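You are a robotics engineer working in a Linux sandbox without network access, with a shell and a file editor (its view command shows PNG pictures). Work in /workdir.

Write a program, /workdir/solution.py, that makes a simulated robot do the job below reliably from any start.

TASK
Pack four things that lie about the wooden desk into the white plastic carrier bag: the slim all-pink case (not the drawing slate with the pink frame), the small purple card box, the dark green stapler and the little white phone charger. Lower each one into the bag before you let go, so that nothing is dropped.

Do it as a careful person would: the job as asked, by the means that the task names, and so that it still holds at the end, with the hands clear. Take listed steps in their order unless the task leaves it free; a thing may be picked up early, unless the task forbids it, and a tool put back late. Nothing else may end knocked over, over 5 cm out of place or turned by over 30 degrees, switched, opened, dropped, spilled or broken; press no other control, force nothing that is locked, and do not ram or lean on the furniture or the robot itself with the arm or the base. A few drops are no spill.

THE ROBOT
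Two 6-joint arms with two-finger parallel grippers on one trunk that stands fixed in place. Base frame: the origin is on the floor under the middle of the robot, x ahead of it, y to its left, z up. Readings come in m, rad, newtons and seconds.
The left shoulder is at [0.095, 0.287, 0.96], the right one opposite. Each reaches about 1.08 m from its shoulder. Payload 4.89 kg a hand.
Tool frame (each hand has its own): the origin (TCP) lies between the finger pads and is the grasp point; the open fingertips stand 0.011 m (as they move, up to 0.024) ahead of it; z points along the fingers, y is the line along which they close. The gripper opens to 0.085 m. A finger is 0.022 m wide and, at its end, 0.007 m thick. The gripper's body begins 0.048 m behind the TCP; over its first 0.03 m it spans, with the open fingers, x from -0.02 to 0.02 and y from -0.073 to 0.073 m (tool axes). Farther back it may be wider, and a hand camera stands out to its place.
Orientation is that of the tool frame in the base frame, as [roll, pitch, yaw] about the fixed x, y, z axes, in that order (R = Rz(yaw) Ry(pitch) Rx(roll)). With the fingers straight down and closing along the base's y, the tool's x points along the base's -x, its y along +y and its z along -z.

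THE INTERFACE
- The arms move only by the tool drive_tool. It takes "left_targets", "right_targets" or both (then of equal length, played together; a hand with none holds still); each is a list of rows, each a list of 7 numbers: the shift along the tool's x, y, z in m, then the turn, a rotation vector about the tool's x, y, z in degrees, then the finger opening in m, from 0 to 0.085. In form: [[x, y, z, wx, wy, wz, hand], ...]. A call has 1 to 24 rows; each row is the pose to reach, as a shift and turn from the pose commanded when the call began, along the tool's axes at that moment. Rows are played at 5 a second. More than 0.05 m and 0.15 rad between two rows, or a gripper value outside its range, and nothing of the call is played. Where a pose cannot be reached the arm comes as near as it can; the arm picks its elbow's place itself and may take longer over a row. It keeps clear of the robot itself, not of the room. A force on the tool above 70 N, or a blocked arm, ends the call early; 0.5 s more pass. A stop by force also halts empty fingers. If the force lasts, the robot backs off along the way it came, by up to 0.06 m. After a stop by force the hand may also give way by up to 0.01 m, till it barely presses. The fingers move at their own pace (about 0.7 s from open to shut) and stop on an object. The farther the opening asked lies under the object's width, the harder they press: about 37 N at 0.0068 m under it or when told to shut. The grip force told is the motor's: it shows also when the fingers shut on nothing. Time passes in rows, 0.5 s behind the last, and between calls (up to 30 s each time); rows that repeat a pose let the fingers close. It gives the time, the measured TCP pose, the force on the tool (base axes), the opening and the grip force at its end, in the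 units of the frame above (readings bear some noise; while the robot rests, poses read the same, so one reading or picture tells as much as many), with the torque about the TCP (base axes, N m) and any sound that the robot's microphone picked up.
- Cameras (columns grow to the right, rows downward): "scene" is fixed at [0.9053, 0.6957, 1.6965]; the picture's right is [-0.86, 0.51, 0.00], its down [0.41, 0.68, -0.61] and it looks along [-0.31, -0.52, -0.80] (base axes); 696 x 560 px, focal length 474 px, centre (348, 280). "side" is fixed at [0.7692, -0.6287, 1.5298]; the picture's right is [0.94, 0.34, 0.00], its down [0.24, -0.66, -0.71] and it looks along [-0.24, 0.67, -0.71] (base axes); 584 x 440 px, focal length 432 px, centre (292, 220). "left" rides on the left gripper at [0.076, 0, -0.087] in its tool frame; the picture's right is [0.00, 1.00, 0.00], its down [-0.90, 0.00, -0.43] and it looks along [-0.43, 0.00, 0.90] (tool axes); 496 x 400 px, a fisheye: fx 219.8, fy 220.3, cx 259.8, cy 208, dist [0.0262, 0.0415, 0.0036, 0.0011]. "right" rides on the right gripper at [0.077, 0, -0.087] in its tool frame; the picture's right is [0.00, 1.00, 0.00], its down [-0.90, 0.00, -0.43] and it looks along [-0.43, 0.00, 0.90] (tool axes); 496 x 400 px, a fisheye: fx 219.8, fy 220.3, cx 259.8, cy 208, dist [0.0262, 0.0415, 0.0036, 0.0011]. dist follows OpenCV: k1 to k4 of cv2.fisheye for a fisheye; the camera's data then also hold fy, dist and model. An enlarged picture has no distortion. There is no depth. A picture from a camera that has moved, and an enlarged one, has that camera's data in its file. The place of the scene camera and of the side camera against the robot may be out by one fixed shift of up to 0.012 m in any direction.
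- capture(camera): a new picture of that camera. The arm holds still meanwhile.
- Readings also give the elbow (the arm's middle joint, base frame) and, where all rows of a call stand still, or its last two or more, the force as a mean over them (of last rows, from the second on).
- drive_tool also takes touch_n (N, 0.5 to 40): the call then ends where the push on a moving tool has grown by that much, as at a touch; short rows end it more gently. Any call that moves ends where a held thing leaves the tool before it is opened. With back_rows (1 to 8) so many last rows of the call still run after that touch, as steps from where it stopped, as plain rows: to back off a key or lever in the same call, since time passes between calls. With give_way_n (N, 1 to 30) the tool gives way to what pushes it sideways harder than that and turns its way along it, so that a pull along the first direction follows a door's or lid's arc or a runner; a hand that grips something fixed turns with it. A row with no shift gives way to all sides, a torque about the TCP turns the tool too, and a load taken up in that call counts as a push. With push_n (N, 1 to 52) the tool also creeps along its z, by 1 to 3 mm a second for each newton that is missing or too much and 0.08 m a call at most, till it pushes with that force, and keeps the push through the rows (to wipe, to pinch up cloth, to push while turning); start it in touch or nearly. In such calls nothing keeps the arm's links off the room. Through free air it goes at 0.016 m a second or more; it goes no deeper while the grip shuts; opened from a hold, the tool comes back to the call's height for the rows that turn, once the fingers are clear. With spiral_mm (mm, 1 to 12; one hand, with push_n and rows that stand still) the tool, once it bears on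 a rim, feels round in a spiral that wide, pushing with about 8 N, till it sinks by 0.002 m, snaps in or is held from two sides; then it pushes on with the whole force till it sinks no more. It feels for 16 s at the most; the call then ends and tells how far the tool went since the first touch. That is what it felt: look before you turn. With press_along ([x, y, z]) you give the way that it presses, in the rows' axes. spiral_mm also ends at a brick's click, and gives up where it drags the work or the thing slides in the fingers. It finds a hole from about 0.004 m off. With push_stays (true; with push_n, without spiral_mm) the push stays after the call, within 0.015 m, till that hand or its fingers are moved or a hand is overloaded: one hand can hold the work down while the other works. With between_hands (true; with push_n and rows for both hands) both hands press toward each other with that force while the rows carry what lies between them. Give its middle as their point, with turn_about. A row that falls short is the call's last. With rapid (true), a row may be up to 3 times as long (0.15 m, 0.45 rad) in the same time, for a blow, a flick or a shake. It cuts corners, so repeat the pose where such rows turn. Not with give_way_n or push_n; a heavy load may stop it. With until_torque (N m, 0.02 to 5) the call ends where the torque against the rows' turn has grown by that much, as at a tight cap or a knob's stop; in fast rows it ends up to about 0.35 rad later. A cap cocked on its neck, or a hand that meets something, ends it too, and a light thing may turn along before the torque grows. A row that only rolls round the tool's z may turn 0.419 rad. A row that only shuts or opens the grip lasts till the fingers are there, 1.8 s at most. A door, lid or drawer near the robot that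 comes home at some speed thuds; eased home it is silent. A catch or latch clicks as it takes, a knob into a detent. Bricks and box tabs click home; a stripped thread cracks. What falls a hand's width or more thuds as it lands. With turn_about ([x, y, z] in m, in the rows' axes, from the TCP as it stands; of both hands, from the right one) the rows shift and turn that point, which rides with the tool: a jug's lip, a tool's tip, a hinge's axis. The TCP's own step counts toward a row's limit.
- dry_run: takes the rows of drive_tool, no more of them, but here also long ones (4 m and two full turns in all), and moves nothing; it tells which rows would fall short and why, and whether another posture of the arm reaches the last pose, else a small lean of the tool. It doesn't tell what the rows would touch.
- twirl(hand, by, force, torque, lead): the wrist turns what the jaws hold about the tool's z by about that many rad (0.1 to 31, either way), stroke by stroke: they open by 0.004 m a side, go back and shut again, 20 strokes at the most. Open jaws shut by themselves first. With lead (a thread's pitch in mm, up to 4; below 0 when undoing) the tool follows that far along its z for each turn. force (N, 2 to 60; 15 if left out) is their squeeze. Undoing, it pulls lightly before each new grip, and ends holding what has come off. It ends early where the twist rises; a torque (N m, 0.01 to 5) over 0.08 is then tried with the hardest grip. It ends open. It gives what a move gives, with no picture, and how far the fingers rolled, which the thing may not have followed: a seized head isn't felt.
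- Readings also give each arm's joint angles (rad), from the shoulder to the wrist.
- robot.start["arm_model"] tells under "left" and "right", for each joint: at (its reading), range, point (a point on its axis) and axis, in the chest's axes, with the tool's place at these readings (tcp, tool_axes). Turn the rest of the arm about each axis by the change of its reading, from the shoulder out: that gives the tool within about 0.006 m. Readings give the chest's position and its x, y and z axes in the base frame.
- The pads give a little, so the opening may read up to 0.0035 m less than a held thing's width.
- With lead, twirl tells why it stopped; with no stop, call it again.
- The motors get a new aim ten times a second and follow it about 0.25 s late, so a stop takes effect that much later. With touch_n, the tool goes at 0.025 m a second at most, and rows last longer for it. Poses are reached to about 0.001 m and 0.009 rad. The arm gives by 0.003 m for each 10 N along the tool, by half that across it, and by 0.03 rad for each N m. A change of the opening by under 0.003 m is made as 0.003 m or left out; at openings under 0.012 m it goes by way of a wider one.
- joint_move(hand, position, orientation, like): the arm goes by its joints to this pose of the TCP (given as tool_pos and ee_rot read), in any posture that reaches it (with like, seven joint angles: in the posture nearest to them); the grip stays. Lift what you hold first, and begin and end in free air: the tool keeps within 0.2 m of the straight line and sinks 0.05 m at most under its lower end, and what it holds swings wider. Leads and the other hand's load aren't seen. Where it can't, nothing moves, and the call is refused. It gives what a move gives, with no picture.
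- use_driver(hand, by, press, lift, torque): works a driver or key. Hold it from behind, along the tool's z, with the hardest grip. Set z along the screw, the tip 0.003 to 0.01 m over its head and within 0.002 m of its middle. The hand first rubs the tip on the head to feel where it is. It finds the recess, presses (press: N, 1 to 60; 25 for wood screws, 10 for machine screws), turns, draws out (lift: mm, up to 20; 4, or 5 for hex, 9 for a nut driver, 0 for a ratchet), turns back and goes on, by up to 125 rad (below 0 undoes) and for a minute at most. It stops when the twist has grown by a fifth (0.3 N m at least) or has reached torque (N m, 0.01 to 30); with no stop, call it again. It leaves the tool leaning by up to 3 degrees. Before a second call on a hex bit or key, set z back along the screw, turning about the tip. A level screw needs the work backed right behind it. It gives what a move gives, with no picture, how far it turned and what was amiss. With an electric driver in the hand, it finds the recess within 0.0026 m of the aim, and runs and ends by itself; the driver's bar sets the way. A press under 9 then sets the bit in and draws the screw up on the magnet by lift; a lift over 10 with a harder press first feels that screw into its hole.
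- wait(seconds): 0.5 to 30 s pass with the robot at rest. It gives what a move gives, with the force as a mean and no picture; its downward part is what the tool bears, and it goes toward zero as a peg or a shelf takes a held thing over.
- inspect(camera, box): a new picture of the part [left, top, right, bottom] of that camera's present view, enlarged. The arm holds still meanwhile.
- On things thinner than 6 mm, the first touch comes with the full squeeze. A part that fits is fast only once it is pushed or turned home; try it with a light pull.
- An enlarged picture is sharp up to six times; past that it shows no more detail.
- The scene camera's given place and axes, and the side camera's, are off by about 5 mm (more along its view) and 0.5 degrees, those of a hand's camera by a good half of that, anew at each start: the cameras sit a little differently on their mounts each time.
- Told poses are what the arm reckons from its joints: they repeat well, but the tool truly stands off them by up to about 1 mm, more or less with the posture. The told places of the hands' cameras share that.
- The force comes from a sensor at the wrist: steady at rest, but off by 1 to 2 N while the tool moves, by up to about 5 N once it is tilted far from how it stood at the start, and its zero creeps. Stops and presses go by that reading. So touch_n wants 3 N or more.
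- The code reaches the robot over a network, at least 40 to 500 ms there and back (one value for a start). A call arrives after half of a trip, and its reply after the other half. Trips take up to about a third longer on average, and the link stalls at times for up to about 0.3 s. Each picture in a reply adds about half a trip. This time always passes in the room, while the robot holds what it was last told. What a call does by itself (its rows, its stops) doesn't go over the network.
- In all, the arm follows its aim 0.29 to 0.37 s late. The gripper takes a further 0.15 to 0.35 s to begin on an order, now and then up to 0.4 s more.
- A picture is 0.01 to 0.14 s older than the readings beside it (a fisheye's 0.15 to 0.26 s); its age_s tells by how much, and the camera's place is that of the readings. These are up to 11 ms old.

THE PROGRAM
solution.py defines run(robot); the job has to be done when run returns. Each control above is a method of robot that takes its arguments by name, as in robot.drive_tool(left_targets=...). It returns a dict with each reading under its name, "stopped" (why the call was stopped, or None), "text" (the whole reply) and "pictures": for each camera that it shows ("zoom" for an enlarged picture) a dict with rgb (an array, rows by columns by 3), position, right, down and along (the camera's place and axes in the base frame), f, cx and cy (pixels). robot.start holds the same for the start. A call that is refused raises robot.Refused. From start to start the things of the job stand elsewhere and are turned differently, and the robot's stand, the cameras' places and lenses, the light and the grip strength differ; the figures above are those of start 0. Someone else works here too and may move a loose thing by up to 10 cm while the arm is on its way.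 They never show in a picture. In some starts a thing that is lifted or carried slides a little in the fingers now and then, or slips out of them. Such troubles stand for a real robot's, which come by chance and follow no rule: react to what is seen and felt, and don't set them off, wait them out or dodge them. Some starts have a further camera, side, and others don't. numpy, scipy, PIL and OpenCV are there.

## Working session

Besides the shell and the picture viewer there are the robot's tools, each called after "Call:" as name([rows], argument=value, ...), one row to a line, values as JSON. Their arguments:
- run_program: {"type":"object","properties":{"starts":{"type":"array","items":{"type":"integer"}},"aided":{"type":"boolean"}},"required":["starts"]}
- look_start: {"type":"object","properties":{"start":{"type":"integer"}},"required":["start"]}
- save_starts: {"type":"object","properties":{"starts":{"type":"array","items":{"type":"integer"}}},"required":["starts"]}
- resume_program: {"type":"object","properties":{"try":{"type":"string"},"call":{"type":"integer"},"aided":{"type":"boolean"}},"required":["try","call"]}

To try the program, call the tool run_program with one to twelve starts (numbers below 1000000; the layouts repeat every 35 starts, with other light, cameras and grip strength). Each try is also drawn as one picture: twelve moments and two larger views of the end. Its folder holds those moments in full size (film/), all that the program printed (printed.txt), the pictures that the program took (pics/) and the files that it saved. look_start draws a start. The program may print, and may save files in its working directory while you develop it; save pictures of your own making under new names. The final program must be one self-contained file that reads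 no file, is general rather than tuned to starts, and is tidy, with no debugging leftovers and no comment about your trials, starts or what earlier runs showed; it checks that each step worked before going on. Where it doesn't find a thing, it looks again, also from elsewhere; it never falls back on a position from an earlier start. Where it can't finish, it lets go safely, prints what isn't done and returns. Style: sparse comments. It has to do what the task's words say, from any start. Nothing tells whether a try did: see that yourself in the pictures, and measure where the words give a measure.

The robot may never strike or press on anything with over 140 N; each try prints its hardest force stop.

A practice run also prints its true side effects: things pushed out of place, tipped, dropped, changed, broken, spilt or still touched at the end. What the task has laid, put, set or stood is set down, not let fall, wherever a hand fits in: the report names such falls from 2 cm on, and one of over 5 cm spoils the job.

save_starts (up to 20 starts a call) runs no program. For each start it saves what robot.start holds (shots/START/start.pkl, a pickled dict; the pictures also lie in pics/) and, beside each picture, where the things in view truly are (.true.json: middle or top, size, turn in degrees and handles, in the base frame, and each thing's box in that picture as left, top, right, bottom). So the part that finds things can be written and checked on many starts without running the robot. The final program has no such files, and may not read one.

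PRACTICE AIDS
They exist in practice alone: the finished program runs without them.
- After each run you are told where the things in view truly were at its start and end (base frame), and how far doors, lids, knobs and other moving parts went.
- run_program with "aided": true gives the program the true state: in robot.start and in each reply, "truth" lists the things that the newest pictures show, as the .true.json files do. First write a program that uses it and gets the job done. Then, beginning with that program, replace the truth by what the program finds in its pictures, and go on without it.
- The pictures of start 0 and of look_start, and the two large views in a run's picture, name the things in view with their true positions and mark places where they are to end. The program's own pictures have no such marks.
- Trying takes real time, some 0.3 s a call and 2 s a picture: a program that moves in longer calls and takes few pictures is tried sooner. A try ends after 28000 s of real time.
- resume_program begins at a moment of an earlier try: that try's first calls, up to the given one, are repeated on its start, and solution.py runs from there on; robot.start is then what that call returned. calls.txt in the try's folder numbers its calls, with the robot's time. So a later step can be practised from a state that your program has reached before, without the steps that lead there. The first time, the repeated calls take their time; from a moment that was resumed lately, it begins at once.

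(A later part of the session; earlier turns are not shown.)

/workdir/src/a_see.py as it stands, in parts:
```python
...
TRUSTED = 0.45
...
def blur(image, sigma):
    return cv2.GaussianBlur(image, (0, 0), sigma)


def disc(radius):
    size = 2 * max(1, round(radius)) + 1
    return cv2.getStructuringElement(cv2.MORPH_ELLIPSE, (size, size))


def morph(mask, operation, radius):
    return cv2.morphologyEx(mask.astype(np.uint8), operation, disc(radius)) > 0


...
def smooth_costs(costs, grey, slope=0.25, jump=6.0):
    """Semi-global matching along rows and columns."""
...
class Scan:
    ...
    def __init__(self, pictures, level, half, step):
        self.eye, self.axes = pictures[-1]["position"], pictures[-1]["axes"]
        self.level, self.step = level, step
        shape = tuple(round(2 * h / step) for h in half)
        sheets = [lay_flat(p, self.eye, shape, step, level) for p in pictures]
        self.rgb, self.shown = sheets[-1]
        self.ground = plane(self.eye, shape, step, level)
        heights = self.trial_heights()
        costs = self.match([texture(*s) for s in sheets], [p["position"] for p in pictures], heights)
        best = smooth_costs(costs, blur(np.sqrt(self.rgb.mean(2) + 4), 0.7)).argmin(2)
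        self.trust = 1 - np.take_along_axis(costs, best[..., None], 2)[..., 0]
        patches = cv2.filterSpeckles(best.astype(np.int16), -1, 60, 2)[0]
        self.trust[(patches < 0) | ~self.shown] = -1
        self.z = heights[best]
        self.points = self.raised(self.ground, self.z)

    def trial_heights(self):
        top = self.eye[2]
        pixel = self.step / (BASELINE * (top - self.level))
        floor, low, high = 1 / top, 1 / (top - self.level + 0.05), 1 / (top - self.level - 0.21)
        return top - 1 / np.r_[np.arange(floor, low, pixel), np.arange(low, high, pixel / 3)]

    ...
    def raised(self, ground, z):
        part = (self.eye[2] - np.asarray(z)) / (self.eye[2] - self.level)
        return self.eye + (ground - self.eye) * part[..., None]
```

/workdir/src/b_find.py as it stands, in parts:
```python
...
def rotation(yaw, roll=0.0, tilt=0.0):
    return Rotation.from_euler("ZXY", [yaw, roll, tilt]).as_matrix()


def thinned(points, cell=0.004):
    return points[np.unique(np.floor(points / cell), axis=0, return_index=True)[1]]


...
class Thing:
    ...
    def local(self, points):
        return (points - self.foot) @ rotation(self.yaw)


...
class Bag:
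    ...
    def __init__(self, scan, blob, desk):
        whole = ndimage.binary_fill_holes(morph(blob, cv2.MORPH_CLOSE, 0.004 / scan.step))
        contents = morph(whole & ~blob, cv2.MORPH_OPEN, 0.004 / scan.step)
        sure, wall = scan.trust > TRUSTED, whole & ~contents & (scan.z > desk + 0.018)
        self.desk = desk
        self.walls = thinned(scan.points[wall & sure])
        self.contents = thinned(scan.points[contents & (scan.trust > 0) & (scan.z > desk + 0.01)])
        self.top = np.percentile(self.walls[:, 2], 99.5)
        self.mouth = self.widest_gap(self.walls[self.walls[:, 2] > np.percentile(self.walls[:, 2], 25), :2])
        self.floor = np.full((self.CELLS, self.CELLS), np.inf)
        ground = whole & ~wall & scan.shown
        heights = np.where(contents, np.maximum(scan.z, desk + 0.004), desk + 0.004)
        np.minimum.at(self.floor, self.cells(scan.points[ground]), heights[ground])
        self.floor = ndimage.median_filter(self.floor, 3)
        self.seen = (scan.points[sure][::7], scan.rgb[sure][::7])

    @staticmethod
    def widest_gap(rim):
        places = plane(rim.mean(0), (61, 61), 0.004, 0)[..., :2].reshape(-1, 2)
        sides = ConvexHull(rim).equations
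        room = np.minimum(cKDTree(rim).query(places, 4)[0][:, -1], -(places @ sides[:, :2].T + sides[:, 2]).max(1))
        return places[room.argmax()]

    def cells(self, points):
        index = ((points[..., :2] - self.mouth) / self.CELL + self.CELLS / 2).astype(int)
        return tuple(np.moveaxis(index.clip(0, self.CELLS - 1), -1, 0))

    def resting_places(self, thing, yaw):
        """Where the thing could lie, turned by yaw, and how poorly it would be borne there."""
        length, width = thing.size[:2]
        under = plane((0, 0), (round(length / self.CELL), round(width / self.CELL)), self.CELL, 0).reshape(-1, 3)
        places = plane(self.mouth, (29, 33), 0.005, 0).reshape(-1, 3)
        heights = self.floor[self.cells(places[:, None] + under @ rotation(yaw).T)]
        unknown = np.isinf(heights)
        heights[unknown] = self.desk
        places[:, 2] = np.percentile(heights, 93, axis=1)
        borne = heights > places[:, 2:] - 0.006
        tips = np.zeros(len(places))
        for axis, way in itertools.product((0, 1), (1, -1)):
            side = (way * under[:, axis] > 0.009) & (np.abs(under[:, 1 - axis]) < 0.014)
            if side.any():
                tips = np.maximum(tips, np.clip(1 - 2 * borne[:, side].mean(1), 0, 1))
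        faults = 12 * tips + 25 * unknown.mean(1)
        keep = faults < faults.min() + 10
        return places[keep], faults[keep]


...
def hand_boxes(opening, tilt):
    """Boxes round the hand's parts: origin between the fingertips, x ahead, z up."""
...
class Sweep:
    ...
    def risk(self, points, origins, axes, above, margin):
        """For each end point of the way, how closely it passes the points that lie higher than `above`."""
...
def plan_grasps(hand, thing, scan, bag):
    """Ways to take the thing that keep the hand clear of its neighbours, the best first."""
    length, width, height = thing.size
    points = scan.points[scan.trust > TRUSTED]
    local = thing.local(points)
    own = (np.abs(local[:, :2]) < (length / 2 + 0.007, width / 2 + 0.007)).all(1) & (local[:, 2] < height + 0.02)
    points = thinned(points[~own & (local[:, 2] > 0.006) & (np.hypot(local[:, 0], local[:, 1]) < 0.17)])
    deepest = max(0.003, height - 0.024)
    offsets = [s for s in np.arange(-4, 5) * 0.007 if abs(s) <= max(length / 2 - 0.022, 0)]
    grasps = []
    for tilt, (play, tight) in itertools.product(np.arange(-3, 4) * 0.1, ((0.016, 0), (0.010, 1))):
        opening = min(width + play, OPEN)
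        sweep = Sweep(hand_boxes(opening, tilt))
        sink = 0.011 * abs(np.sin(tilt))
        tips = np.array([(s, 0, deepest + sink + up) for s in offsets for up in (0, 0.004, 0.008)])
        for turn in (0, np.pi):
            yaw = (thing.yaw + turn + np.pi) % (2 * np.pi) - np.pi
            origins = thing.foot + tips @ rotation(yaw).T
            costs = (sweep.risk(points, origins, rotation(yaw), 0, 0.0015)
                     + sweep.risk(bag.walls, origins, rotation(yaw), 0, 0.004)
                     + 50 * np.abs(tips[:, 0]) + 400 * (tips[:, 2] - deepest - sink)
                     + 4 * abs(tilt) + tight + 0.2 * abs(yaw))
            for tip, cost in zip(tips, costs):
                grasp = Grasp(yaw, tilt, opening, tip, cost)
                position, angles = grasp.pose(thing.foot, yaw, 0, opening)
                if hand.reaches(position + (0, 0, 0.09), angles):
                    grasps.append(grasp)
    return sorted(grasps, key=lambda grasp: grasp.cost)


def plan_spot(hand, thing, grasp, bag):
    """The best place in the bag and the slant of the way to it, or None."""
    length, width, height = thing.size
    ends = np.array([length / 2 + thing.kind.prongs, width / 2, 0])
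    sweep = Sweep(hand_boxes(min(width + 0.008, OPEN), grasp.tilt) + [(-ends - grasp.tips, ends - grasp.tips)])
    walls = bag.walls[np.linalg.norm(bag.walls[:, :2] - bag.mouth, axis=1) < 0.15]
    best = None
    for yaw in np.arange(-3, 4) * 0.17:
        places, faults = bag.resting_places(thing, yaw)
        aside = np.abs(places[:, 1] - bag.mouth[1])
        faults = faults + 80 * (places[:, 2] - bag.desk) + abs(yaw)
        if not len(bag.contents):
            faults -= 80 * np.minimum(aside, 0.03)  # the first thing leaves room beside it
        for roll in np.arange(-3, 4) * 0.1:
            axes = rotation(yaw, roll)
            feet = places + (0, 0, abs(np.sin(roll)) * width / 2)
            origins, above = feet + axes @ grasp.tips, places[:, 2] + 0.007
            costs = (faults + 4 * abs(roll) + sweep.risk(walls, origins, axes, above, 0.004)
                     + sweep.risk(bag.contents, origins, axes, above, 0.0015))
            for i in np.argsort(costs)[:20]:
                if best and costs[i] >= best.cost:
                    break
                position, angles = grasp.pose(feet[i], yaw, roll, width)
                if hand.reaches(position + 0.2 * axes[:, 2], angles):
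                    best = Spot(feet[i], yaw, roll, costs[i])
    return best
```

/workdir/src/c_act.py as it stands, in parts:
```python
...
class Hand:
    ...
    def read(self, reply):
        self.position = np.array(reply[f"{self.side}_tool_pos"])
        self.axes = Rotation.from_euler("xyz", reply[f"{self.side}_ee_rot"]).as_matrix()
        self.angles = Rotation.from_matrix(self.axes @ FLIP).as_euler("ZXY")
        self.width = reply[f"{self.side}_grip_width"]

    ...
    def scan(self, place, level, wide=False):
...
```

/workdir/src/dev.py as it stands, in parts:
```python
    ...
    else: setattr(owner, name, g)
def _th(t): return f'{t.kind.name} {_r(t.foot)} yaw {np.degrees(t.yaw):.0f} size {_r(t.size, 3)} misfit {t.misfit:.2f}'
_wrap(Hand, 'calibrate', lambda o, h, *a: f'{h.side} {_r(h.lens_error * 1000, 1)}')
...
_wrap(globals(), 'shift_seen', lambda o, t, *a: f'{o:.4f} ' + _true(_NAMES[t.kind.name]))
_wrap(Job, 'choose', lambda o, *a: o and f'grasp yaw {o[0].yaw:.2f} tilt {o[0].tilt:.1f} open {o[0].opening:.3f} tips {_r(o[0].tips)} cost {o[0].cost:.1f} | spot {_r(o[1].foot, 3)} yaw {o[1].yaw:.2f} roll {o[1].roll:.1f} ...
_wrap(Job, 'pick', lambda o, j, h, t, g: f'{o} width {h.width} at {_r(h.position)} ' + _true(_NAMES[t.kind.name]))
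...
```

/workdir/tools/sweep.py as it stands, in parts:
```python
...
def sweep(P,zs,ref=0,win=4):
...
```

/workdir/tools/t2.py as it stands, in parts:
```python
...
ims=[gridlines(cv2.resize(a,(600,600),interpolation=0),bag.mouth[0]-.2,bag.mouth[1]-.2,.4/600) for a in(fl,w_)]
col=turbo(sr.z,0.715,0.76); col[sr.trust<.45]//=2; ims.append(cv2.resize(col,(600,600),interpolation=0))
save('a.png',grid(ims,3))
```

View /workdir/viz/a.png

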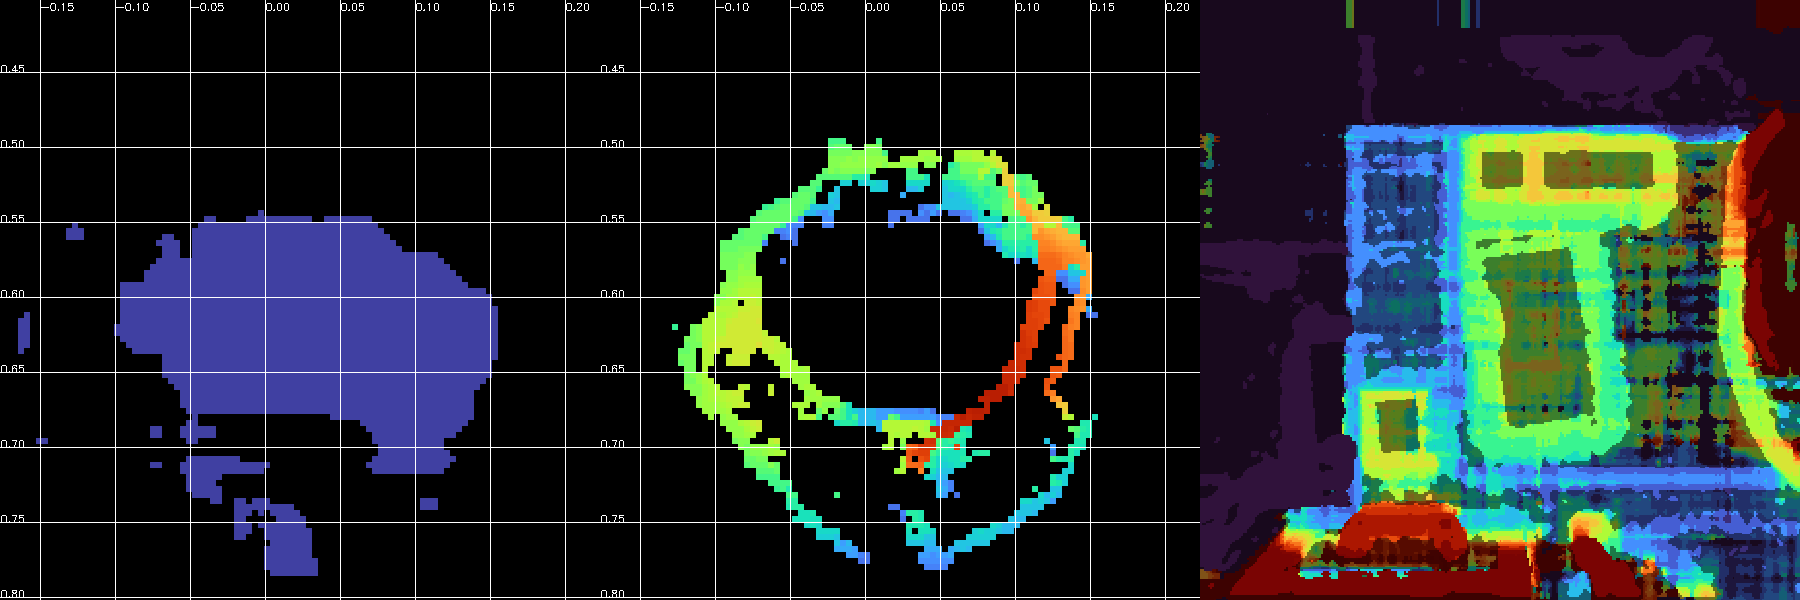

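```bash
cd /workdir/src; python3 - <<'E'
s=open('a_see.py').read()
s=s.replace('''        best = smooth_costs(costs, blur(np.sqrt(self.rgb.mean(2) + 4), 0.7)).argmin(2)
''','''        grey = blur(np.sqrt(self.rgb.mean(2) + 4), 0.7)
        best = smooth_costs(costs, grey).argmin(2)
''').replace('''        self.points = self.raised(self.ground, self.z)
''','''        self.points = self.raised(self.ground, self.z)
        # An edge lends its height to the plain surface beside it; such pixels are not solid.
        slope = np.hypot(*np.gradient(grey))
        self.low = cv2.erode(cv2.medianBlur(self.z.astype(np.float32), 5), disc(7))
        on_edge = slope > 0.4 * cv2.dilate(slope, disc(7))
        self.solid = (self.trust > TRUSTED) & (on_edge | (self.z < self.low + 0.004))
''')
open('a_see.py','w').write(s)
s=open('b_find.py').read()
a=s.index('        sure, wall = scan.trust'); b=s.index('    @staticmethod\n    def widest_gap')
s=s[:a]+'''        film = whole & ~morph(contents, cv2.MORPH_DILATE, 3)
        self.desk = desk
        self.walls = thinned(scan.points[film & scan.solid & (scan.z > desk + 0.018)])
        self.contents = thinned(scan.points[contents & (scan.trust > 0) & (scan.z > desk + 0.01)])
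        self.top = np.percentile(self.walls[:, 2], 99.5)
        self.mouth = self.widest_gap(self.walls[self.walls[:, 2] > np.percentile(self.walls[:, 2], 25), :2])
        ground = whole & scan.shown & (contents | (scan.low < desk + 0.015))
        heights = np.where(contents, np.maximum(scan.z, desk + 0.004), desk + 0.004)
        self.floor = np.full((self.CELLS, self.CELLS), np.inf)
        np.minimum.at(self.floor, self.cells(scan.raised(scan.ground, heights)[ground]), heights[ground])
        self.floor = ndimage.median_filter(self.floor, 3)

'''+s[b:]
s=s.replace('points = scan.points[scan.trust > TRUSTED]\n    local','points = scan.points[scan.solid]\n    local').replace('(length / 2 + 0.007, width / 2 + 0.007)','(length / 2 + 0.005, width / 2 + 0.005)')
open('b_find.py','w').write(s)
E
cat > mk.sh <<'E'
cd /workdir/src; cat a_see.py b_find.py c_act.py > main.py; cat main.py dev.py > ../solution.py
E
sh mk.sh; cd ../tools; sed -i 's/col\[sr.trust<.45\]\/\/=2/col[~sr.solid]\/\/=4/' t2.py; python3 t2.py
```

```text
[-7.63869484e-02  9.32198062e-05  8.69236183e-02] [150, 0, 370, 220] [0.0601 0.4199 0.9599]
[ 96.47949 106.46924 124.34375]
[100.96423  111.413086 130.40442 ]
[0.59956979 0.01572664] 0.9106556282928914 1952 0 0.015224933624267578
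card box [0.76328653 0.54300797 0.75339139] 1.2473224003944994
0.24366474151611328
    -0.3 0.0 0.076 [0.021 0.    0.003] 3.97
    -0.3 0.1 0.076 [0.021  0.     0.0041] 4.36
    -0.3 0.2 0.076 [0.021  0.     0.0052] 4.72
    -0.3 0.3 0.076 [0.021  0.     0.0063] 5.07
   spot Spot(foot=array([0.61456979, 0.04572664, 0.73496008]), yaw=np.float64(-0.51), roll=np.float64(0.2), cost=np.float64(1.2950711059570321)) 1.1729035377502441
pink case [ 0.57478589 -0.18496077  0.7256335 ] 0.28591988858435835
0.2418985366821289
    1.57 0.0 0.055 [0.028 0.    0.011] 7.01
    -1.57 0.0 0.055 [-0.028  0.     0.011] 7.25
    1.57 -0.2 0.055 [0.028  0.     0.0132] 7.54
    1.57 0.0 0.055 [0.021 0.    0.011] 7.55
   spot Spot(foot=array([0.61456979, 0.04072664, 0.73287405]), yaw=np.float64(-0.51), roll=np.float64(0.2), cost=np.float64(3.92689359664917)) 1.1287951469421387
stapler [0.62782615 0.4096359  0.75211118] 1.2738448419510535
0.2506587505340576
    -1.31 0.0 0.046 [0.    0.    0.016] 0.97
    1.83 0.0 0.046 [0.    0.    0.016] 1.07
    -1.31 0.0 0.046 [0.014 0.    0.016] 1.15
    1.83 0.0 0.046 [-0.014  0.     0.016] 1.25
   spot Spot(foot=array([0.60456979, 0.03072664, 0.729     ]), yaw=np.float64(0.51), roll=np.float64(0.0), cost=np.float64(1.0628448772430423)) 1.1345832347869873
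charger [ 0.71070403 -0.2741819   0.723     ] 0.7076981736860374
0.20911455154418945
    0.09 -0.1 0.05 [0.     0.     0.0121] 4.01
    0.09 0.1 0.05 [0.     0.     0.0121] 4.03
    0.09 0.0 0.05 [0.    0.    0.011] 4.12
    0.09 -0.2 0.05 [0.     0.     0.0132] 4.78
   spot Spot(foot=array([0.60956979, 0.04572664, 0.73237738]), yaw=np.float64(0.0), roll=np.float64(0.2), cost=np.float64(-0.48335632562637243)) 1.2390575408935547
```

View /workdir/viz/a.png

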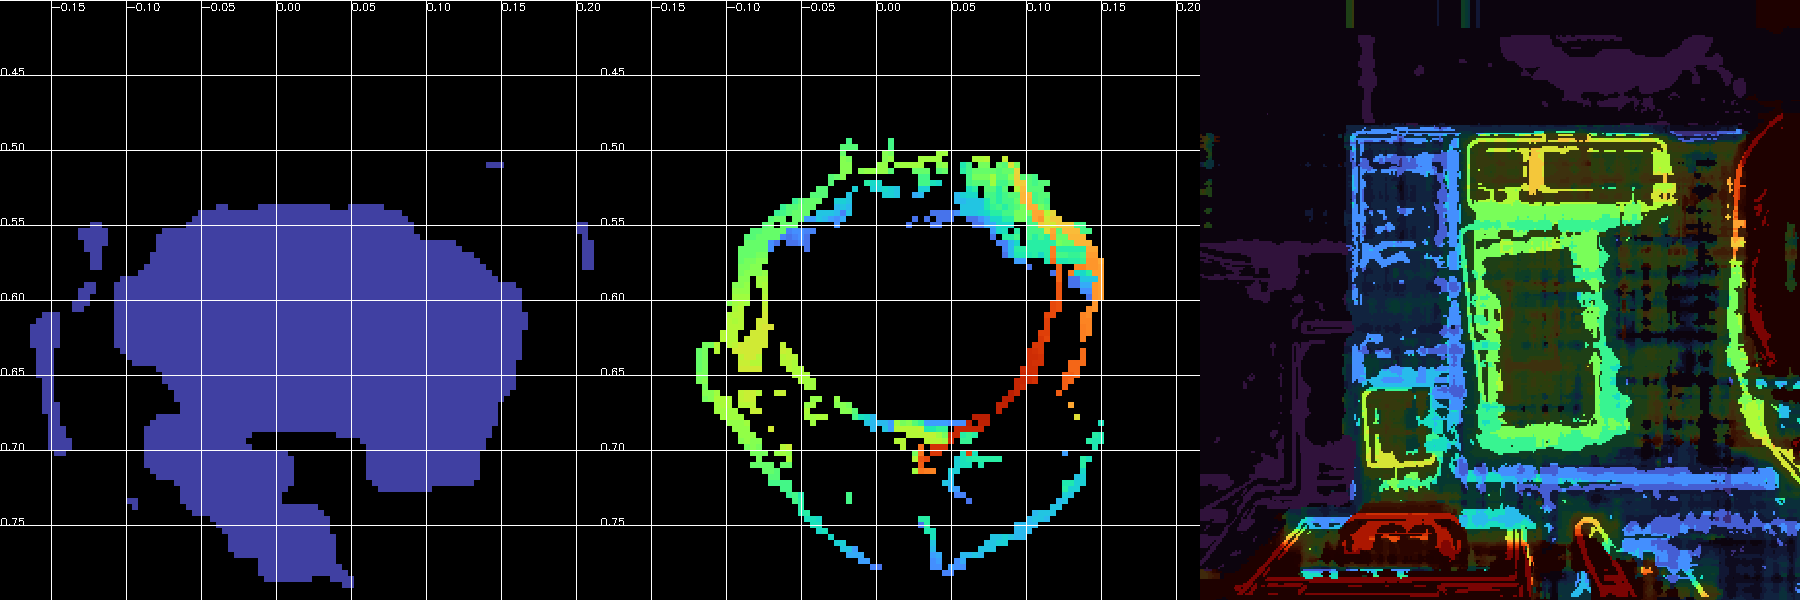

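```bash
cd /workdir/src; python3 - <<'E'
s=open('a_see.py').read()
a=s.index('        self.low = cv2.erode'); b=s.index('    def trial_heights')
s=s[:a]+'''        on_edge = slope > 0.4 * cv2.dilate(slope, disc(7))
        self.solid = (self.trust > TRUSTED) & on_edge

'''+s[b:]
open('a_see.py','w').write(s)
s=open('b_find.py').read()
s=s.replace('''        ground = whole & scan.shown & (contents | (scan.low < desk + 0.015))
''','''        beside = morph(contents, cv2.MORPH_DILATE, 9) & (scan.z < cv2.dilate(scan.z * contents, disc(9)) + 0.006)
        ground = whole & scan.shown & (beside | (scan.z < desk + 0.018))
''')
s=s.replace('+ sweep.risk(bag.walls, origins, rotation(yaw), 0, 0.004)','+ 3 * sweep.risk(bag.walls, origins, rotation(yaw), 0, 0.005)')
s=s.replace('sweep.risk(walls, origins, axes, above, 0.004)','3 * sweep.risk(walls, origins, axes, above, 0.005)')
s=s.replace('costs = (sweep.risk(points, origins, rotation(yaw), 0, 0.0015)','costs = (2 * sweep.risk(points, origins, rotation(yaw), 0, 0.002)')
s=s.replace('(local[:, 2] > 0.006)','(local[:, 2] > 0.007)')
open('b_find.py','w').write(s)
E
sh mk.sh; cd ../tools; python3 t2.py
```

```text
[-7.63869484e-02  9.32198062e-05  8.69236183e-02] [150, 0, 370, 220] [0.0601 0.4199 0.9599]
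[ 96.47949 106.46924 124.34375]
[100.96423  111.413086 130.40442 ]
[0.603211   0.02054517] 0.9106556282928914 1644 0 0.024477481842041016
card box [0.76328653 0.54300797 0.75339139] 1.2473224003944994
0.2209334373474121
    -0.3 0.0 0.076 [0.    0.    0.003] 0.26
    -0.3 0.0 0.076 [0.007 0.    0.003] 0.62
    -0.3 0.0 0.076 [-0.007  0.     0.003] 0.67
    -0.3 0.1 0.076 [0.     0.     0.0041] 0.68
   spot Spot(foot=array([0.608211  , 0.03054517, 0.731995  ]), yaw=np.float64(-0.17), roll=np.float64(0.1), cost=np.float64(9.513134803771973)) 0.879244327545166
pink case [ 0.57478589 -0.18496077  0.7256335 ] 0.28591988858435835
0.2218945026397705
    1.57 -0.1 0.055 [0.028  0.     0.0081] 7.55
    1.57 -0.1 0.049 [0.028  0.     0.0081] 7.56
    1.57 0.0 0.055 [0.028 0.    0.007] 8.01
    1.57 0.0 0.055 [0.028 0.    0.011] 8.17
   spot Spot(foot=array([0.613211  , 0.03554517, 0.73287405]), yaw=np.float64(-0.51), roll=np.float64(0.2), cost=np.float64(22.213103942871093)) 0.7763381004333496
stapler [0.62782615 0.4096359  0.75211118] 1.2738448419510535
0.22870469093322754
    -1.31 0.0 0.046 [0.021 0.    0.016] 1.37
    1.83 0.0 0.046 [-0.021  0.     0.016] 1.48
    -1.31 0.0 0.046 [-0.021  0.     0.016] 1.5
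    -1.31 0.0 0.046 [0.014 0.    0.016] 1.58
   spot Spot(foot=array([0.598211  , 0.02554517, 0.729     ]), yaw=np.float64(0.51), roll=np.float64(0.0), cost=np.float64(21.378751994541712)) 0.6967110633850098
charger [ 0.71070403 -0.2741819   0.723     ] 0.7076981736860374
0.1904306411743164
    0.09 -0.1 0.05 [0.     0.     0.0041] 1.6
    0.09 0.0 0.05 [0.    0.    0.003] 1.93
    0.09 -0.1 0.044000000000000004 [0.     0.     0.0041] 1.99
    0.09 -0.2 0.05 [0.     0.     0.0052] 2.02
   spot Spot(foot=array([0.623211  , 0.01554517, 0.73069717]), yaw=np.float64(-0.51), roll=np.float64(0.1), cost=np.float64(12.128456192016602)) 0.8761615753173828
```

View /workdir/viz/a.png

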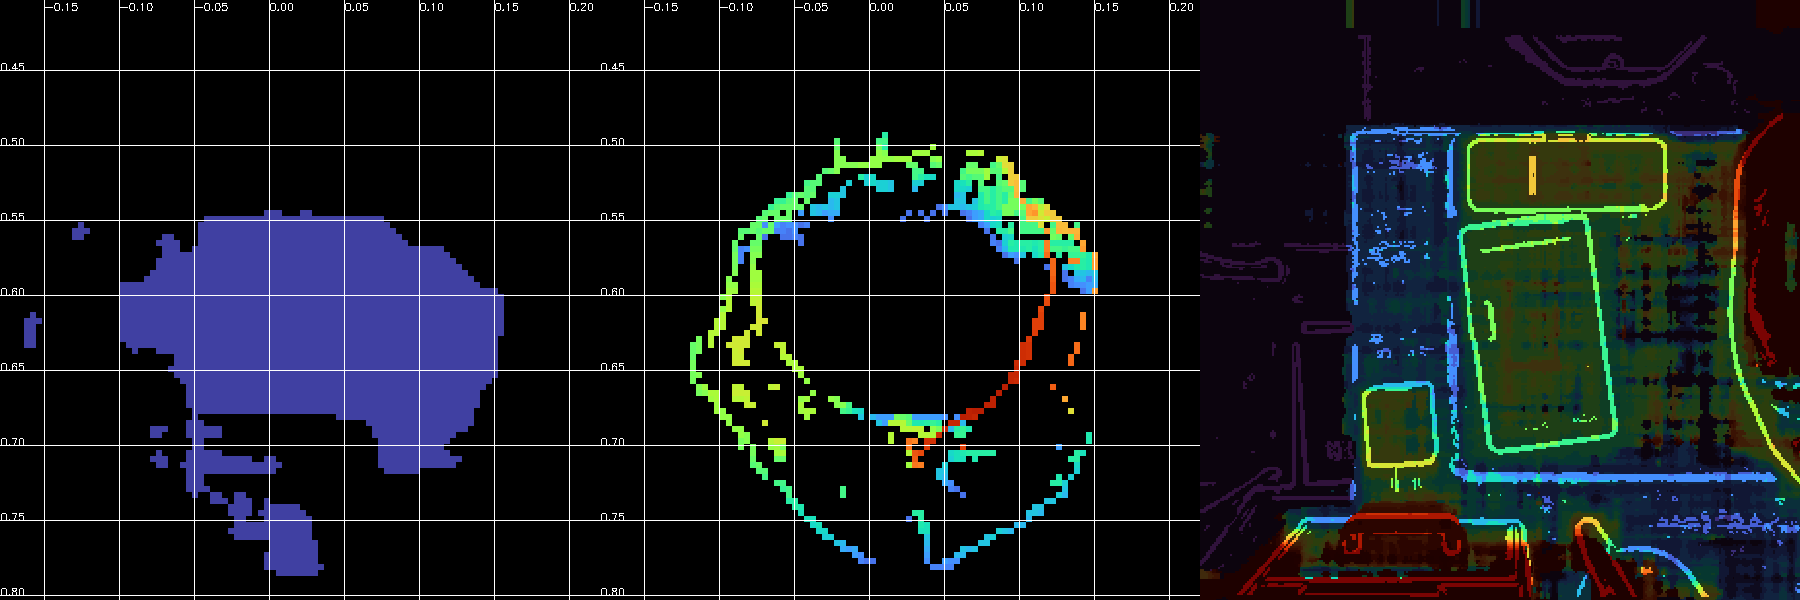

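```bash
cd /workdir/src; python3 - <<'E'
s=open('b_find.py').read()
s=s.replace('3 * sweep.risk(bag.walls, origins, rotation(yaw), 0, 0.005)','3 * sweep.risk(bag.walls, origins, rotation(yaw), 0, 0.0035)')
s=s.replace('3 * sweep.risk(walls, origins, axes, above, 0.005)','3 * sweep.risk(walls, origins, axes, above, 0.0032)')
s=s.replace('400 * (tips','800 * (tips').replace('faults = 12 * tips','faults = 20 * tips').replace('bag.desk) + abs(yaw)','bag.desk) + 3 * abs(yaw)')
open('b_find.py','w').write(s)
s=open('dev.py').read()
s=s.replace("cost {o[1].cost:.1f}')","cost {o[1].cost:.1f} clr {_clr(a[2], o[0], o[1], a[0].bag)}')")
s=s.replace("def _th(t)","""def _clr(thing, grasp, spot, bag):
    ends = np.array([thing.size[0] / 2 + thing.kind.prongs, thing.size[1] / 2, 0])
    B = np.array(hand_boxes(thing.size[1] + 0.008, grasp.tilt) + [(-ends - grasp.tips, ends - grasp.tips)]); B[:, 1, 2] = 9
    F = rotation(spot.yaw, spot.roll); out = {}
    for nm, P in (('wall', bag.walls), ('cont', bag.contents)):
        P = P[P[:, 2] > spot.foot[2] + 0.007]
        if len(P) < 3: continue
        q = (P - spot.foot - F @ grasp.tips) @ F
        d = np.sort(np.linalg.norm(np.maximum(np.maximum(B[:, None, 0] - q, q - B[:, None, 1]), 0), axis=2), 1)[:, 1] * 1000
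        out[nm] = dict(zip(('+y', '-y', 'body', 'box', 'cam', 'obj'), (int(v) for v in (d[0:12:2].min(), d[1:12:2].min(), d[12:14].min(), d[14], d[15:17].min(), d[17]))))
    return out
def _th(t)""")
open('dev.py','w').write(s)
E
sh mk.sh; cd ../tools; python3 t2.py | grep -v "^    "
```

```text
[-7.63869484e-02  9.32198062e-05  8.69236183e-02] [150, 0, 370, 220] [0.0601 0.4199 0.9599]
[ 96.47949 106.46924 124.34375]
[100.96423  111.413086 130.40442 ]
[0.603211   0.02054517] 0.9106556282928914 1644 0 0.021749258041381836
card box [0.76328653 0.54300797 0.75339139] 1.2473224003944994
0.21308541297912598
   spot Spot(foot=array([0.613211  , 0.03554517, 0.731995  ]), yaw=np.float64(0.0), roll=np.float64(0.1), cost=np.float64(0.7585385036468509)) 0.8792767524719238
pink case [ 0.57478589 -0.18496077  0.7256335 ] 0.28591988858435835
0.21440935134887695
   spot Spot(foot=array([0.613211  , 0.04054517, 0.73287405]), yaw=np.float64(-0.51), roll=np.float64(0.2), cost=np.float64(6.183909702301025)) 0.8154315948486328
stapler [0.62782615 0.4096359  0.75211118] 1.2738448419510535
0.23139023780822754
   spot Spot(foot=array([0.598211  , 0.02554517, 0.729     ]), yaw=np.float64(0.51), roll=np.float64(0.0), cost=np.float64(5.026967784336636)) 0.6354954242706299
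charger [ 0.71070403 -0.2741819   0.723     ] 0.7076981736860374
0.17538785934448242
   spot Spot(foot=array([0.628211  , 0.04554517, 0.73237738]), yaw=np.float64(-0.34), roll=np.float64(0.2), cost=np.float64(2.2398699665069586)) 0.7909595966339111
```

Call:
run_program(starts=[0,33], aided=true)

```text
start 0: the program ran to its end; ended at 398 s after 208 calls; force stops 0; side effects: desk charger on the floor; desk charger was dropped, not set down; picture: runs/008_start0/film.png
truly, at the start (base frame, m): toy harmonica case middle [0.578, -0.18, 0.738], turned -90.0 degrees; white carrier bag middle [0.646, 0.032, 0.778]; card box middle [0.765, 0.543, 0.76], turned -18.0 degrees; stapler middle [0.626, 0.407, 0.762], turned 106.0 degrees; phone charger middle [0.723, -0.269, 0.736], turned -85.0 degrees; green stapler arm middle [0.625, 0.41, 0.783], turned to -0.0 degrees (shut 0.0, open 6.0); computer mouse middle [0.735, 0.365, 0.769], turned 70.0 degrees; laptop lid middle [0.711, 0.45, 0.747], turned to -0.0 degrees (shut 0.0, open 125.0); laptop middle [0.715, 0.45, 0.733], turned -87.0 degrees
truly, at the end (base frame, m): toy harmonica case middle [0.623, 0.069, 0.76], turned 165.0 degrees; white carrier bag middle [0.626, 0.045, 0.759]; card box middle [0.628, 0.086, 0.74], turned 4.0 degrees; stapler middle [0.636, 0.076, 0.782], turned -167.0 degrees; phone charger middle [0.124, 0.382, 0.011], turned -49.0 degrees; laptop lid middle [0.711, 0.45, 0.747], turned to -0.0 degrees (shut 0.0, open 125.0); computer mouse middle [0.735, 0.365, 0.769], turned 70.0 degrees; laptop middle [0.715, 0.45, 0.733], turned -87.0 degrees; eraser middle [0.81, -0.255, 0.805], turned -75.0 degrees; drawing slate middle [0.665, -0.195, 0.733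], turned -82.0 degrees; upper mini drawer middle [0.844, -0.265, 0.812], slid to 0.0 (shut 0.0, open 0.105); eraser middle [0.81, -0.275, 0.742], turned -75.0 degrees; mini drawer chest middle [0.85, -0.265, 0.792], turned -90.0 degrees; grey writing pad middle [0.65, -0.141, 0.726], turned -90.0 degrees; lower mini drawer middle [0.844, -0.265, 0.749], slid to 0.0 (shut 0.0, open 0.105); enamel mug middle [0.806, -0.147, 0.765], turned -150.0 degrees
truly, parts that move: green stapler arm turns from 0 (shut) to 6 (open) degrees: -0 at the start, -0 to 0.2 on the way, -0 at the end; laptop lid turns from 0 (shut) to 125 (open) degrees: -0 at the start, -0 to -0 on the way, -0 at the end; upper mini drawer slides from 0 (shut) to 105 (open) mm: 0 at the start, 0 to 0 on the way, 0 at the end; lower mini drawer slides from 0 (shut) to 105 (open) mm: 0 at the start, 0 to 0 on the way, 0 at the end; torch button slides from 0 (shut) to 2 (open) mm: -0 at the start, -0 to -0 on the way, -0 at the end; top desk drawer slides from 0 (shut) to 292 (open) mm: 0 at the start, 0 to 0 on the way, 0 at the end
7), np.float32(3.747078))
[158-168 t=320 cpu=1.0] look_into_bag mouth [0.603, 0.039] top 0.901 walls 1719 contents 740 TRUE [0.646, 0.046, 0.776] yaw None tilt None z 0.911 [[0.789, 0.02, 0.741], [0.694, 0.172, 0.783], [0.483, 0.13, 0.809], [0.57, -0.074, 0.77]]
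[168-168 t=320 cpu=0.1] find charger: ['charger [0.7103, -0.2769, 0.7287] yaw 180 size [0.04, 0.034, 0.022] misfit 1.93', 'charger [0.7732, -0.1669, 0.7487] yaw 31 size [0.04, 0.022, 0.034] misfit 2.54'] TRUE [0.723, -0.269, 0.736] yaw -85.0 tilt 0 z [0.725, 0.747] 
[168-168 t=320 cpu=0.0] find charger: ['charger [0.7407, 0.5532, 0.7543] yaw 90 size [0.04, 0.034, 0.022] misfit 2.76'] TRUE [0.723, -0.269, 0.736] yaw -85.0 tilt 0 z [0.725, 0.747] 
[169-179 t=337 cpu=1.0] scan right eye [0.715, -0.272, 1.122] yaw 0.00 {} desk (np.float64(0.729937136959279), np.float32(3.9279034))
[179-179 t=337 cpu=0.0] find charger: ['charger [0.7151, -0.27, 0.7287] yaw 6 size [0.04, 0.034, 0.022] misfit 0.92', 'charger [0.7787, -0.1658, 0.7645] yaw 35 size [0.04, 0.022, 0.034] misfit 2.94'] TRUE [0.723, -0.269, 0.736] yaw -85.0 tilt 0 z [0.725, 0.747] 
[179-179 t=337 cpu=2.1] choose grasp yaw 0.10 tilt -0.1 open 0.050 tips [0.0, 0.0, 0.0041] cost 15.8 | spot [0.588, 0.009, 0.74] yaw 0.51 roll -0.3 cost 74.5 clr {'wall': {'+y': 2, '-y': 0, 'body': 18, 'box': 41, 'cam': 8, 'obj': 5}, 'cont': {'+y': 0, '-y': 13, 'body': 35, 'box': 27, 'cam': 62, 'obj': 0}}
[182-182 t=345 cpu=0.0] shift_seen 0.0000 TRUE [0.723, -0.269, 0.736] yaw -85.0 tilt 0 z [0.725, 0.747] 
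[179-187 t=356 cpu=0.0] pick True width 0.0339 at [0.7135, -0.271, 0.7739] TRUE [0.723, -0.27, 0.756] yaw -84.0 tilt 0 z [0.745, 0.767] 
  [193] STOP stopped in row 8 (right hand): the force on the tool changed by as much as was asked; the commanded pose now lies on the row's line, as far along as t {'right_tool_pos': [0.5701, 0.0339, 0.8415], 'right_force': [-0.4, 0.4, 1.9], 'right_grip_width': 0.0339, 'right_gripper_force': 36.8}
[187-197 t=380 cpu=0.1] place True expected touch at [0.5817, 0.0146, 0.7655] TRUE [0.124, 0.382, 0.011] yaw -49.0 tilt 0 z [0.0, 0.022] 
[197-207 t=392 cpu=0.9] scan right eye [0.608, 0.043, 1.123] yaw 0.01 {} desk (np.float64(0.7250924040028568), np.float32(3.9711032))
[197-207 t=392 cpu=1.0] look_into_bag mouth [0.576, 0.039] top 0.873 walls 1201 contents 249 TRUE [0.626, 0.045, 0.759] yaw None tilt None z 0.874 [[0.768, 0.01, 0.733], [0.698, 0.148, 0.757], [0.484, 0.119, 0.768], [0.533, -0.04, 0.72]]
All four things are in the bag.

start 33: the program ran to its end; ended at 327 s after 211 calls; force stops 0; side effects: none; picture: runs/008_start33/film.png
truly, at the start (base frame, m): toy harmonica case middle [0.678, -0.18, 0.738], turned -90.0 degrees; white carrier bag middle [0.746, 0.032, 0.778]; card box middle [0.892, 0.464, 0.76], turned -4.0 degrees; stapler middle [0.794, 0.52, 0.762], turned 98.0 degrees; phone charger middle [0.823, -0.269, 0.736], turned -85.0 degrees
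truly, at the end (base frame, m): toy harmonica case middle [0.707, 0.027, 0.76], turned 4.0 degrees; white carrier bag middle [0.744, 0.032, 0.776]; card box middle [0.708, 0.019, 0.74], turned 4.0 degrees; stapler middle [0.711, 0.025, 0.782], turned -7.0 degrees; phone charger middle [0.703, 0.032, 0.82], turned -89.0 degrees; laptop lid middle [0.811, 0.45, 0.747], turned to -0.0 degrees (shut 0.0, open 125.0); computer mouse middle [0.835, 0.365, 0.769], turned 70.0 degrees; laptop middle [0.815, 0.45, 0.733], turned -87.0 degrees; drawing slate middle [0.765, -0.195, 0.733], turned -82.0 degrees; hair claw middle [0.82, -0.705, 0.777], turned -140.0 degrees
truly, parts that move: green stapler arm turns from 0 (shut) to 6 (open) degrees: -0 at the start, -0 to -0 on the way, -0 at the end; laptop lid turns from 0 (shut) to 125 (open) degrees: -0 at the start, -0 to -0 on the way, -0 at the end; upper mini drawer slides from 0 (shut) to 105 (open) mm: 0 at the start, 0 to 0 on the way, 0 at the end; lower mini drawer slides from 0 (shut) to 105 (open) mm: 0 at the start, 0 to 0 on the way, 0 at the end; torch button slides from 0 (shut) to 2 (open) mm: -0 at the start, -0 to -0 on the way, -0 at the end; top desk drawer slides from 0 (shut) to 292 (open) mm: 0 at the start, 0 to 0 on the way, 0 at the end; keyboard tray slides from 0 (shut) to 240 (open) mm: 0 at the start, 0 to 0 on the way, 0 at the end
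.704, 0.026, 1.124] yaw 0.80 {} desk (np.float64(0.7237156297909734), np.float32(4.035267))
[159-169 t=261 cpu=1.0] look_into_bag mouth [0.711, 0.021] top 0.915 walls 1978 contents 667 TRUE [0.745, 0.032, 0.776] yaw None tilt None z 0.918 [[0.887, 0.014, 0.742], [0.787, 0.163, 0.777], [0.593, 0.1, 0.82], [0.673, -0.096, 0.765]]
[169-169 t=261 cpu=0.1] find charger: ['charger [0.8167, -0.2768, 0.7325] yaw 180 size [0.04, 0.034, 0.022] misfit 1.54'] TRUE [0.823, -0.269, 0.736] yaw -85.0 tilt 0 z [0.725, 0.747] 
[169-169 t=261 cpu=0.0] find charger: ['charger [0.8681, 0.465, 0.7543] yaw 90 size [0.04, 0.034, 0.022] misfit 3.12'] TRUE [0.823, -0.269, 0.736] yaw -85.0 tilt 0 z [0.725, 0.747] 
[170-180 t=274 cpu=0.9] scan right eye [0.818, -0.273, 1.124] yaw -0.80 {} desk (np.float64(0.7286988137562641), np.float32(3.9986188))
[180-180 t=274 cpu=0.1] find charger: ['charger [0.8149, -0.2709, 0.7325] yaw 0 size [0.04, 0.034, 0.022] misfit 1.76', 'charger [0.883, -0.1734, 0.7792] yaw 41 size [0.04, 0.034, 0.022] misfit 3.16'] TRUE [0.823, -0.269, 0.736] yaw -85.0 tilt 0 z [0.725, 0.747] 
[180-180 t=274 cpu=2.1] choose grasp yaw 0.00 tilt -0.1 open 0.050 tips [0.0, 0.0, 0.0041] cost 0.7 | spot [0.706, 0.026, 0.811] yaw 0.00 roll 0.0 cost 6.3 clr {'wall': {'+y': 15, '-y': 34, 'body': 54, 'box': 47, 'cam': 79, 'obj': 41}, 'cont': {'+y': 124, '-y': 74, 'body': 140, 'box': 148, 'cam': 146, 'obj': 103}}
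[183-183 t=281 cpu=0.0] shift_seen 0.0010 TRUE [0.823, -0.269, 0.736] yaw -85.0 tilt 0 z [0.725, 0.747] 
[180-188 t=290 cpu=0.0] pick True width 0.0341 at [0.813, -0.2714, 0.7769] TRUE [0.823, -0.271, 0.755] yaw -89.0 tilt 1 z [0.744, 0.767] 
  [195] STOP stopped in row 8 (right hand): the force on the tool changed by as much as was asked; the commanded pose now lies on the row's line, as far along as t {'right_tool_pos': [0.704, 0.0256, 0.8433], 'right_force': [0.3, -0.4, 1.0], 'right_grip_width': 0.0341, 'right_gripper_force': 24.5}
[188-199 t=313 cpu=0.1] place True expected touch at [0.7034, 0.0259, 0.8384] TRUE [0.708, 0.025, 0.82] yaw -89.0 tilt 4 z [0.807, 0.833] 
[199-209 t=321 cpu=1.0] scan right eye [0.711, 0.026, 1.124] yaw -0.80 {} desk (np.float64(0.7383691175954732), np.float32(3.9987566))
[199-209 t=321 cpu=1.1] look_into_bag mouth [0.683, -0.01] top 0.916 walls 1921 contents 603 TRUE [0.744, 0.032, 0.776] yaw None tilt None z 0.918 [[0.887, 0.016, 0.742], [0.784, 0.164, 0.778], [0.591, 0.097, 0.82], [0.675, -0.097, 0.765]]
All four things are in the bag.
```

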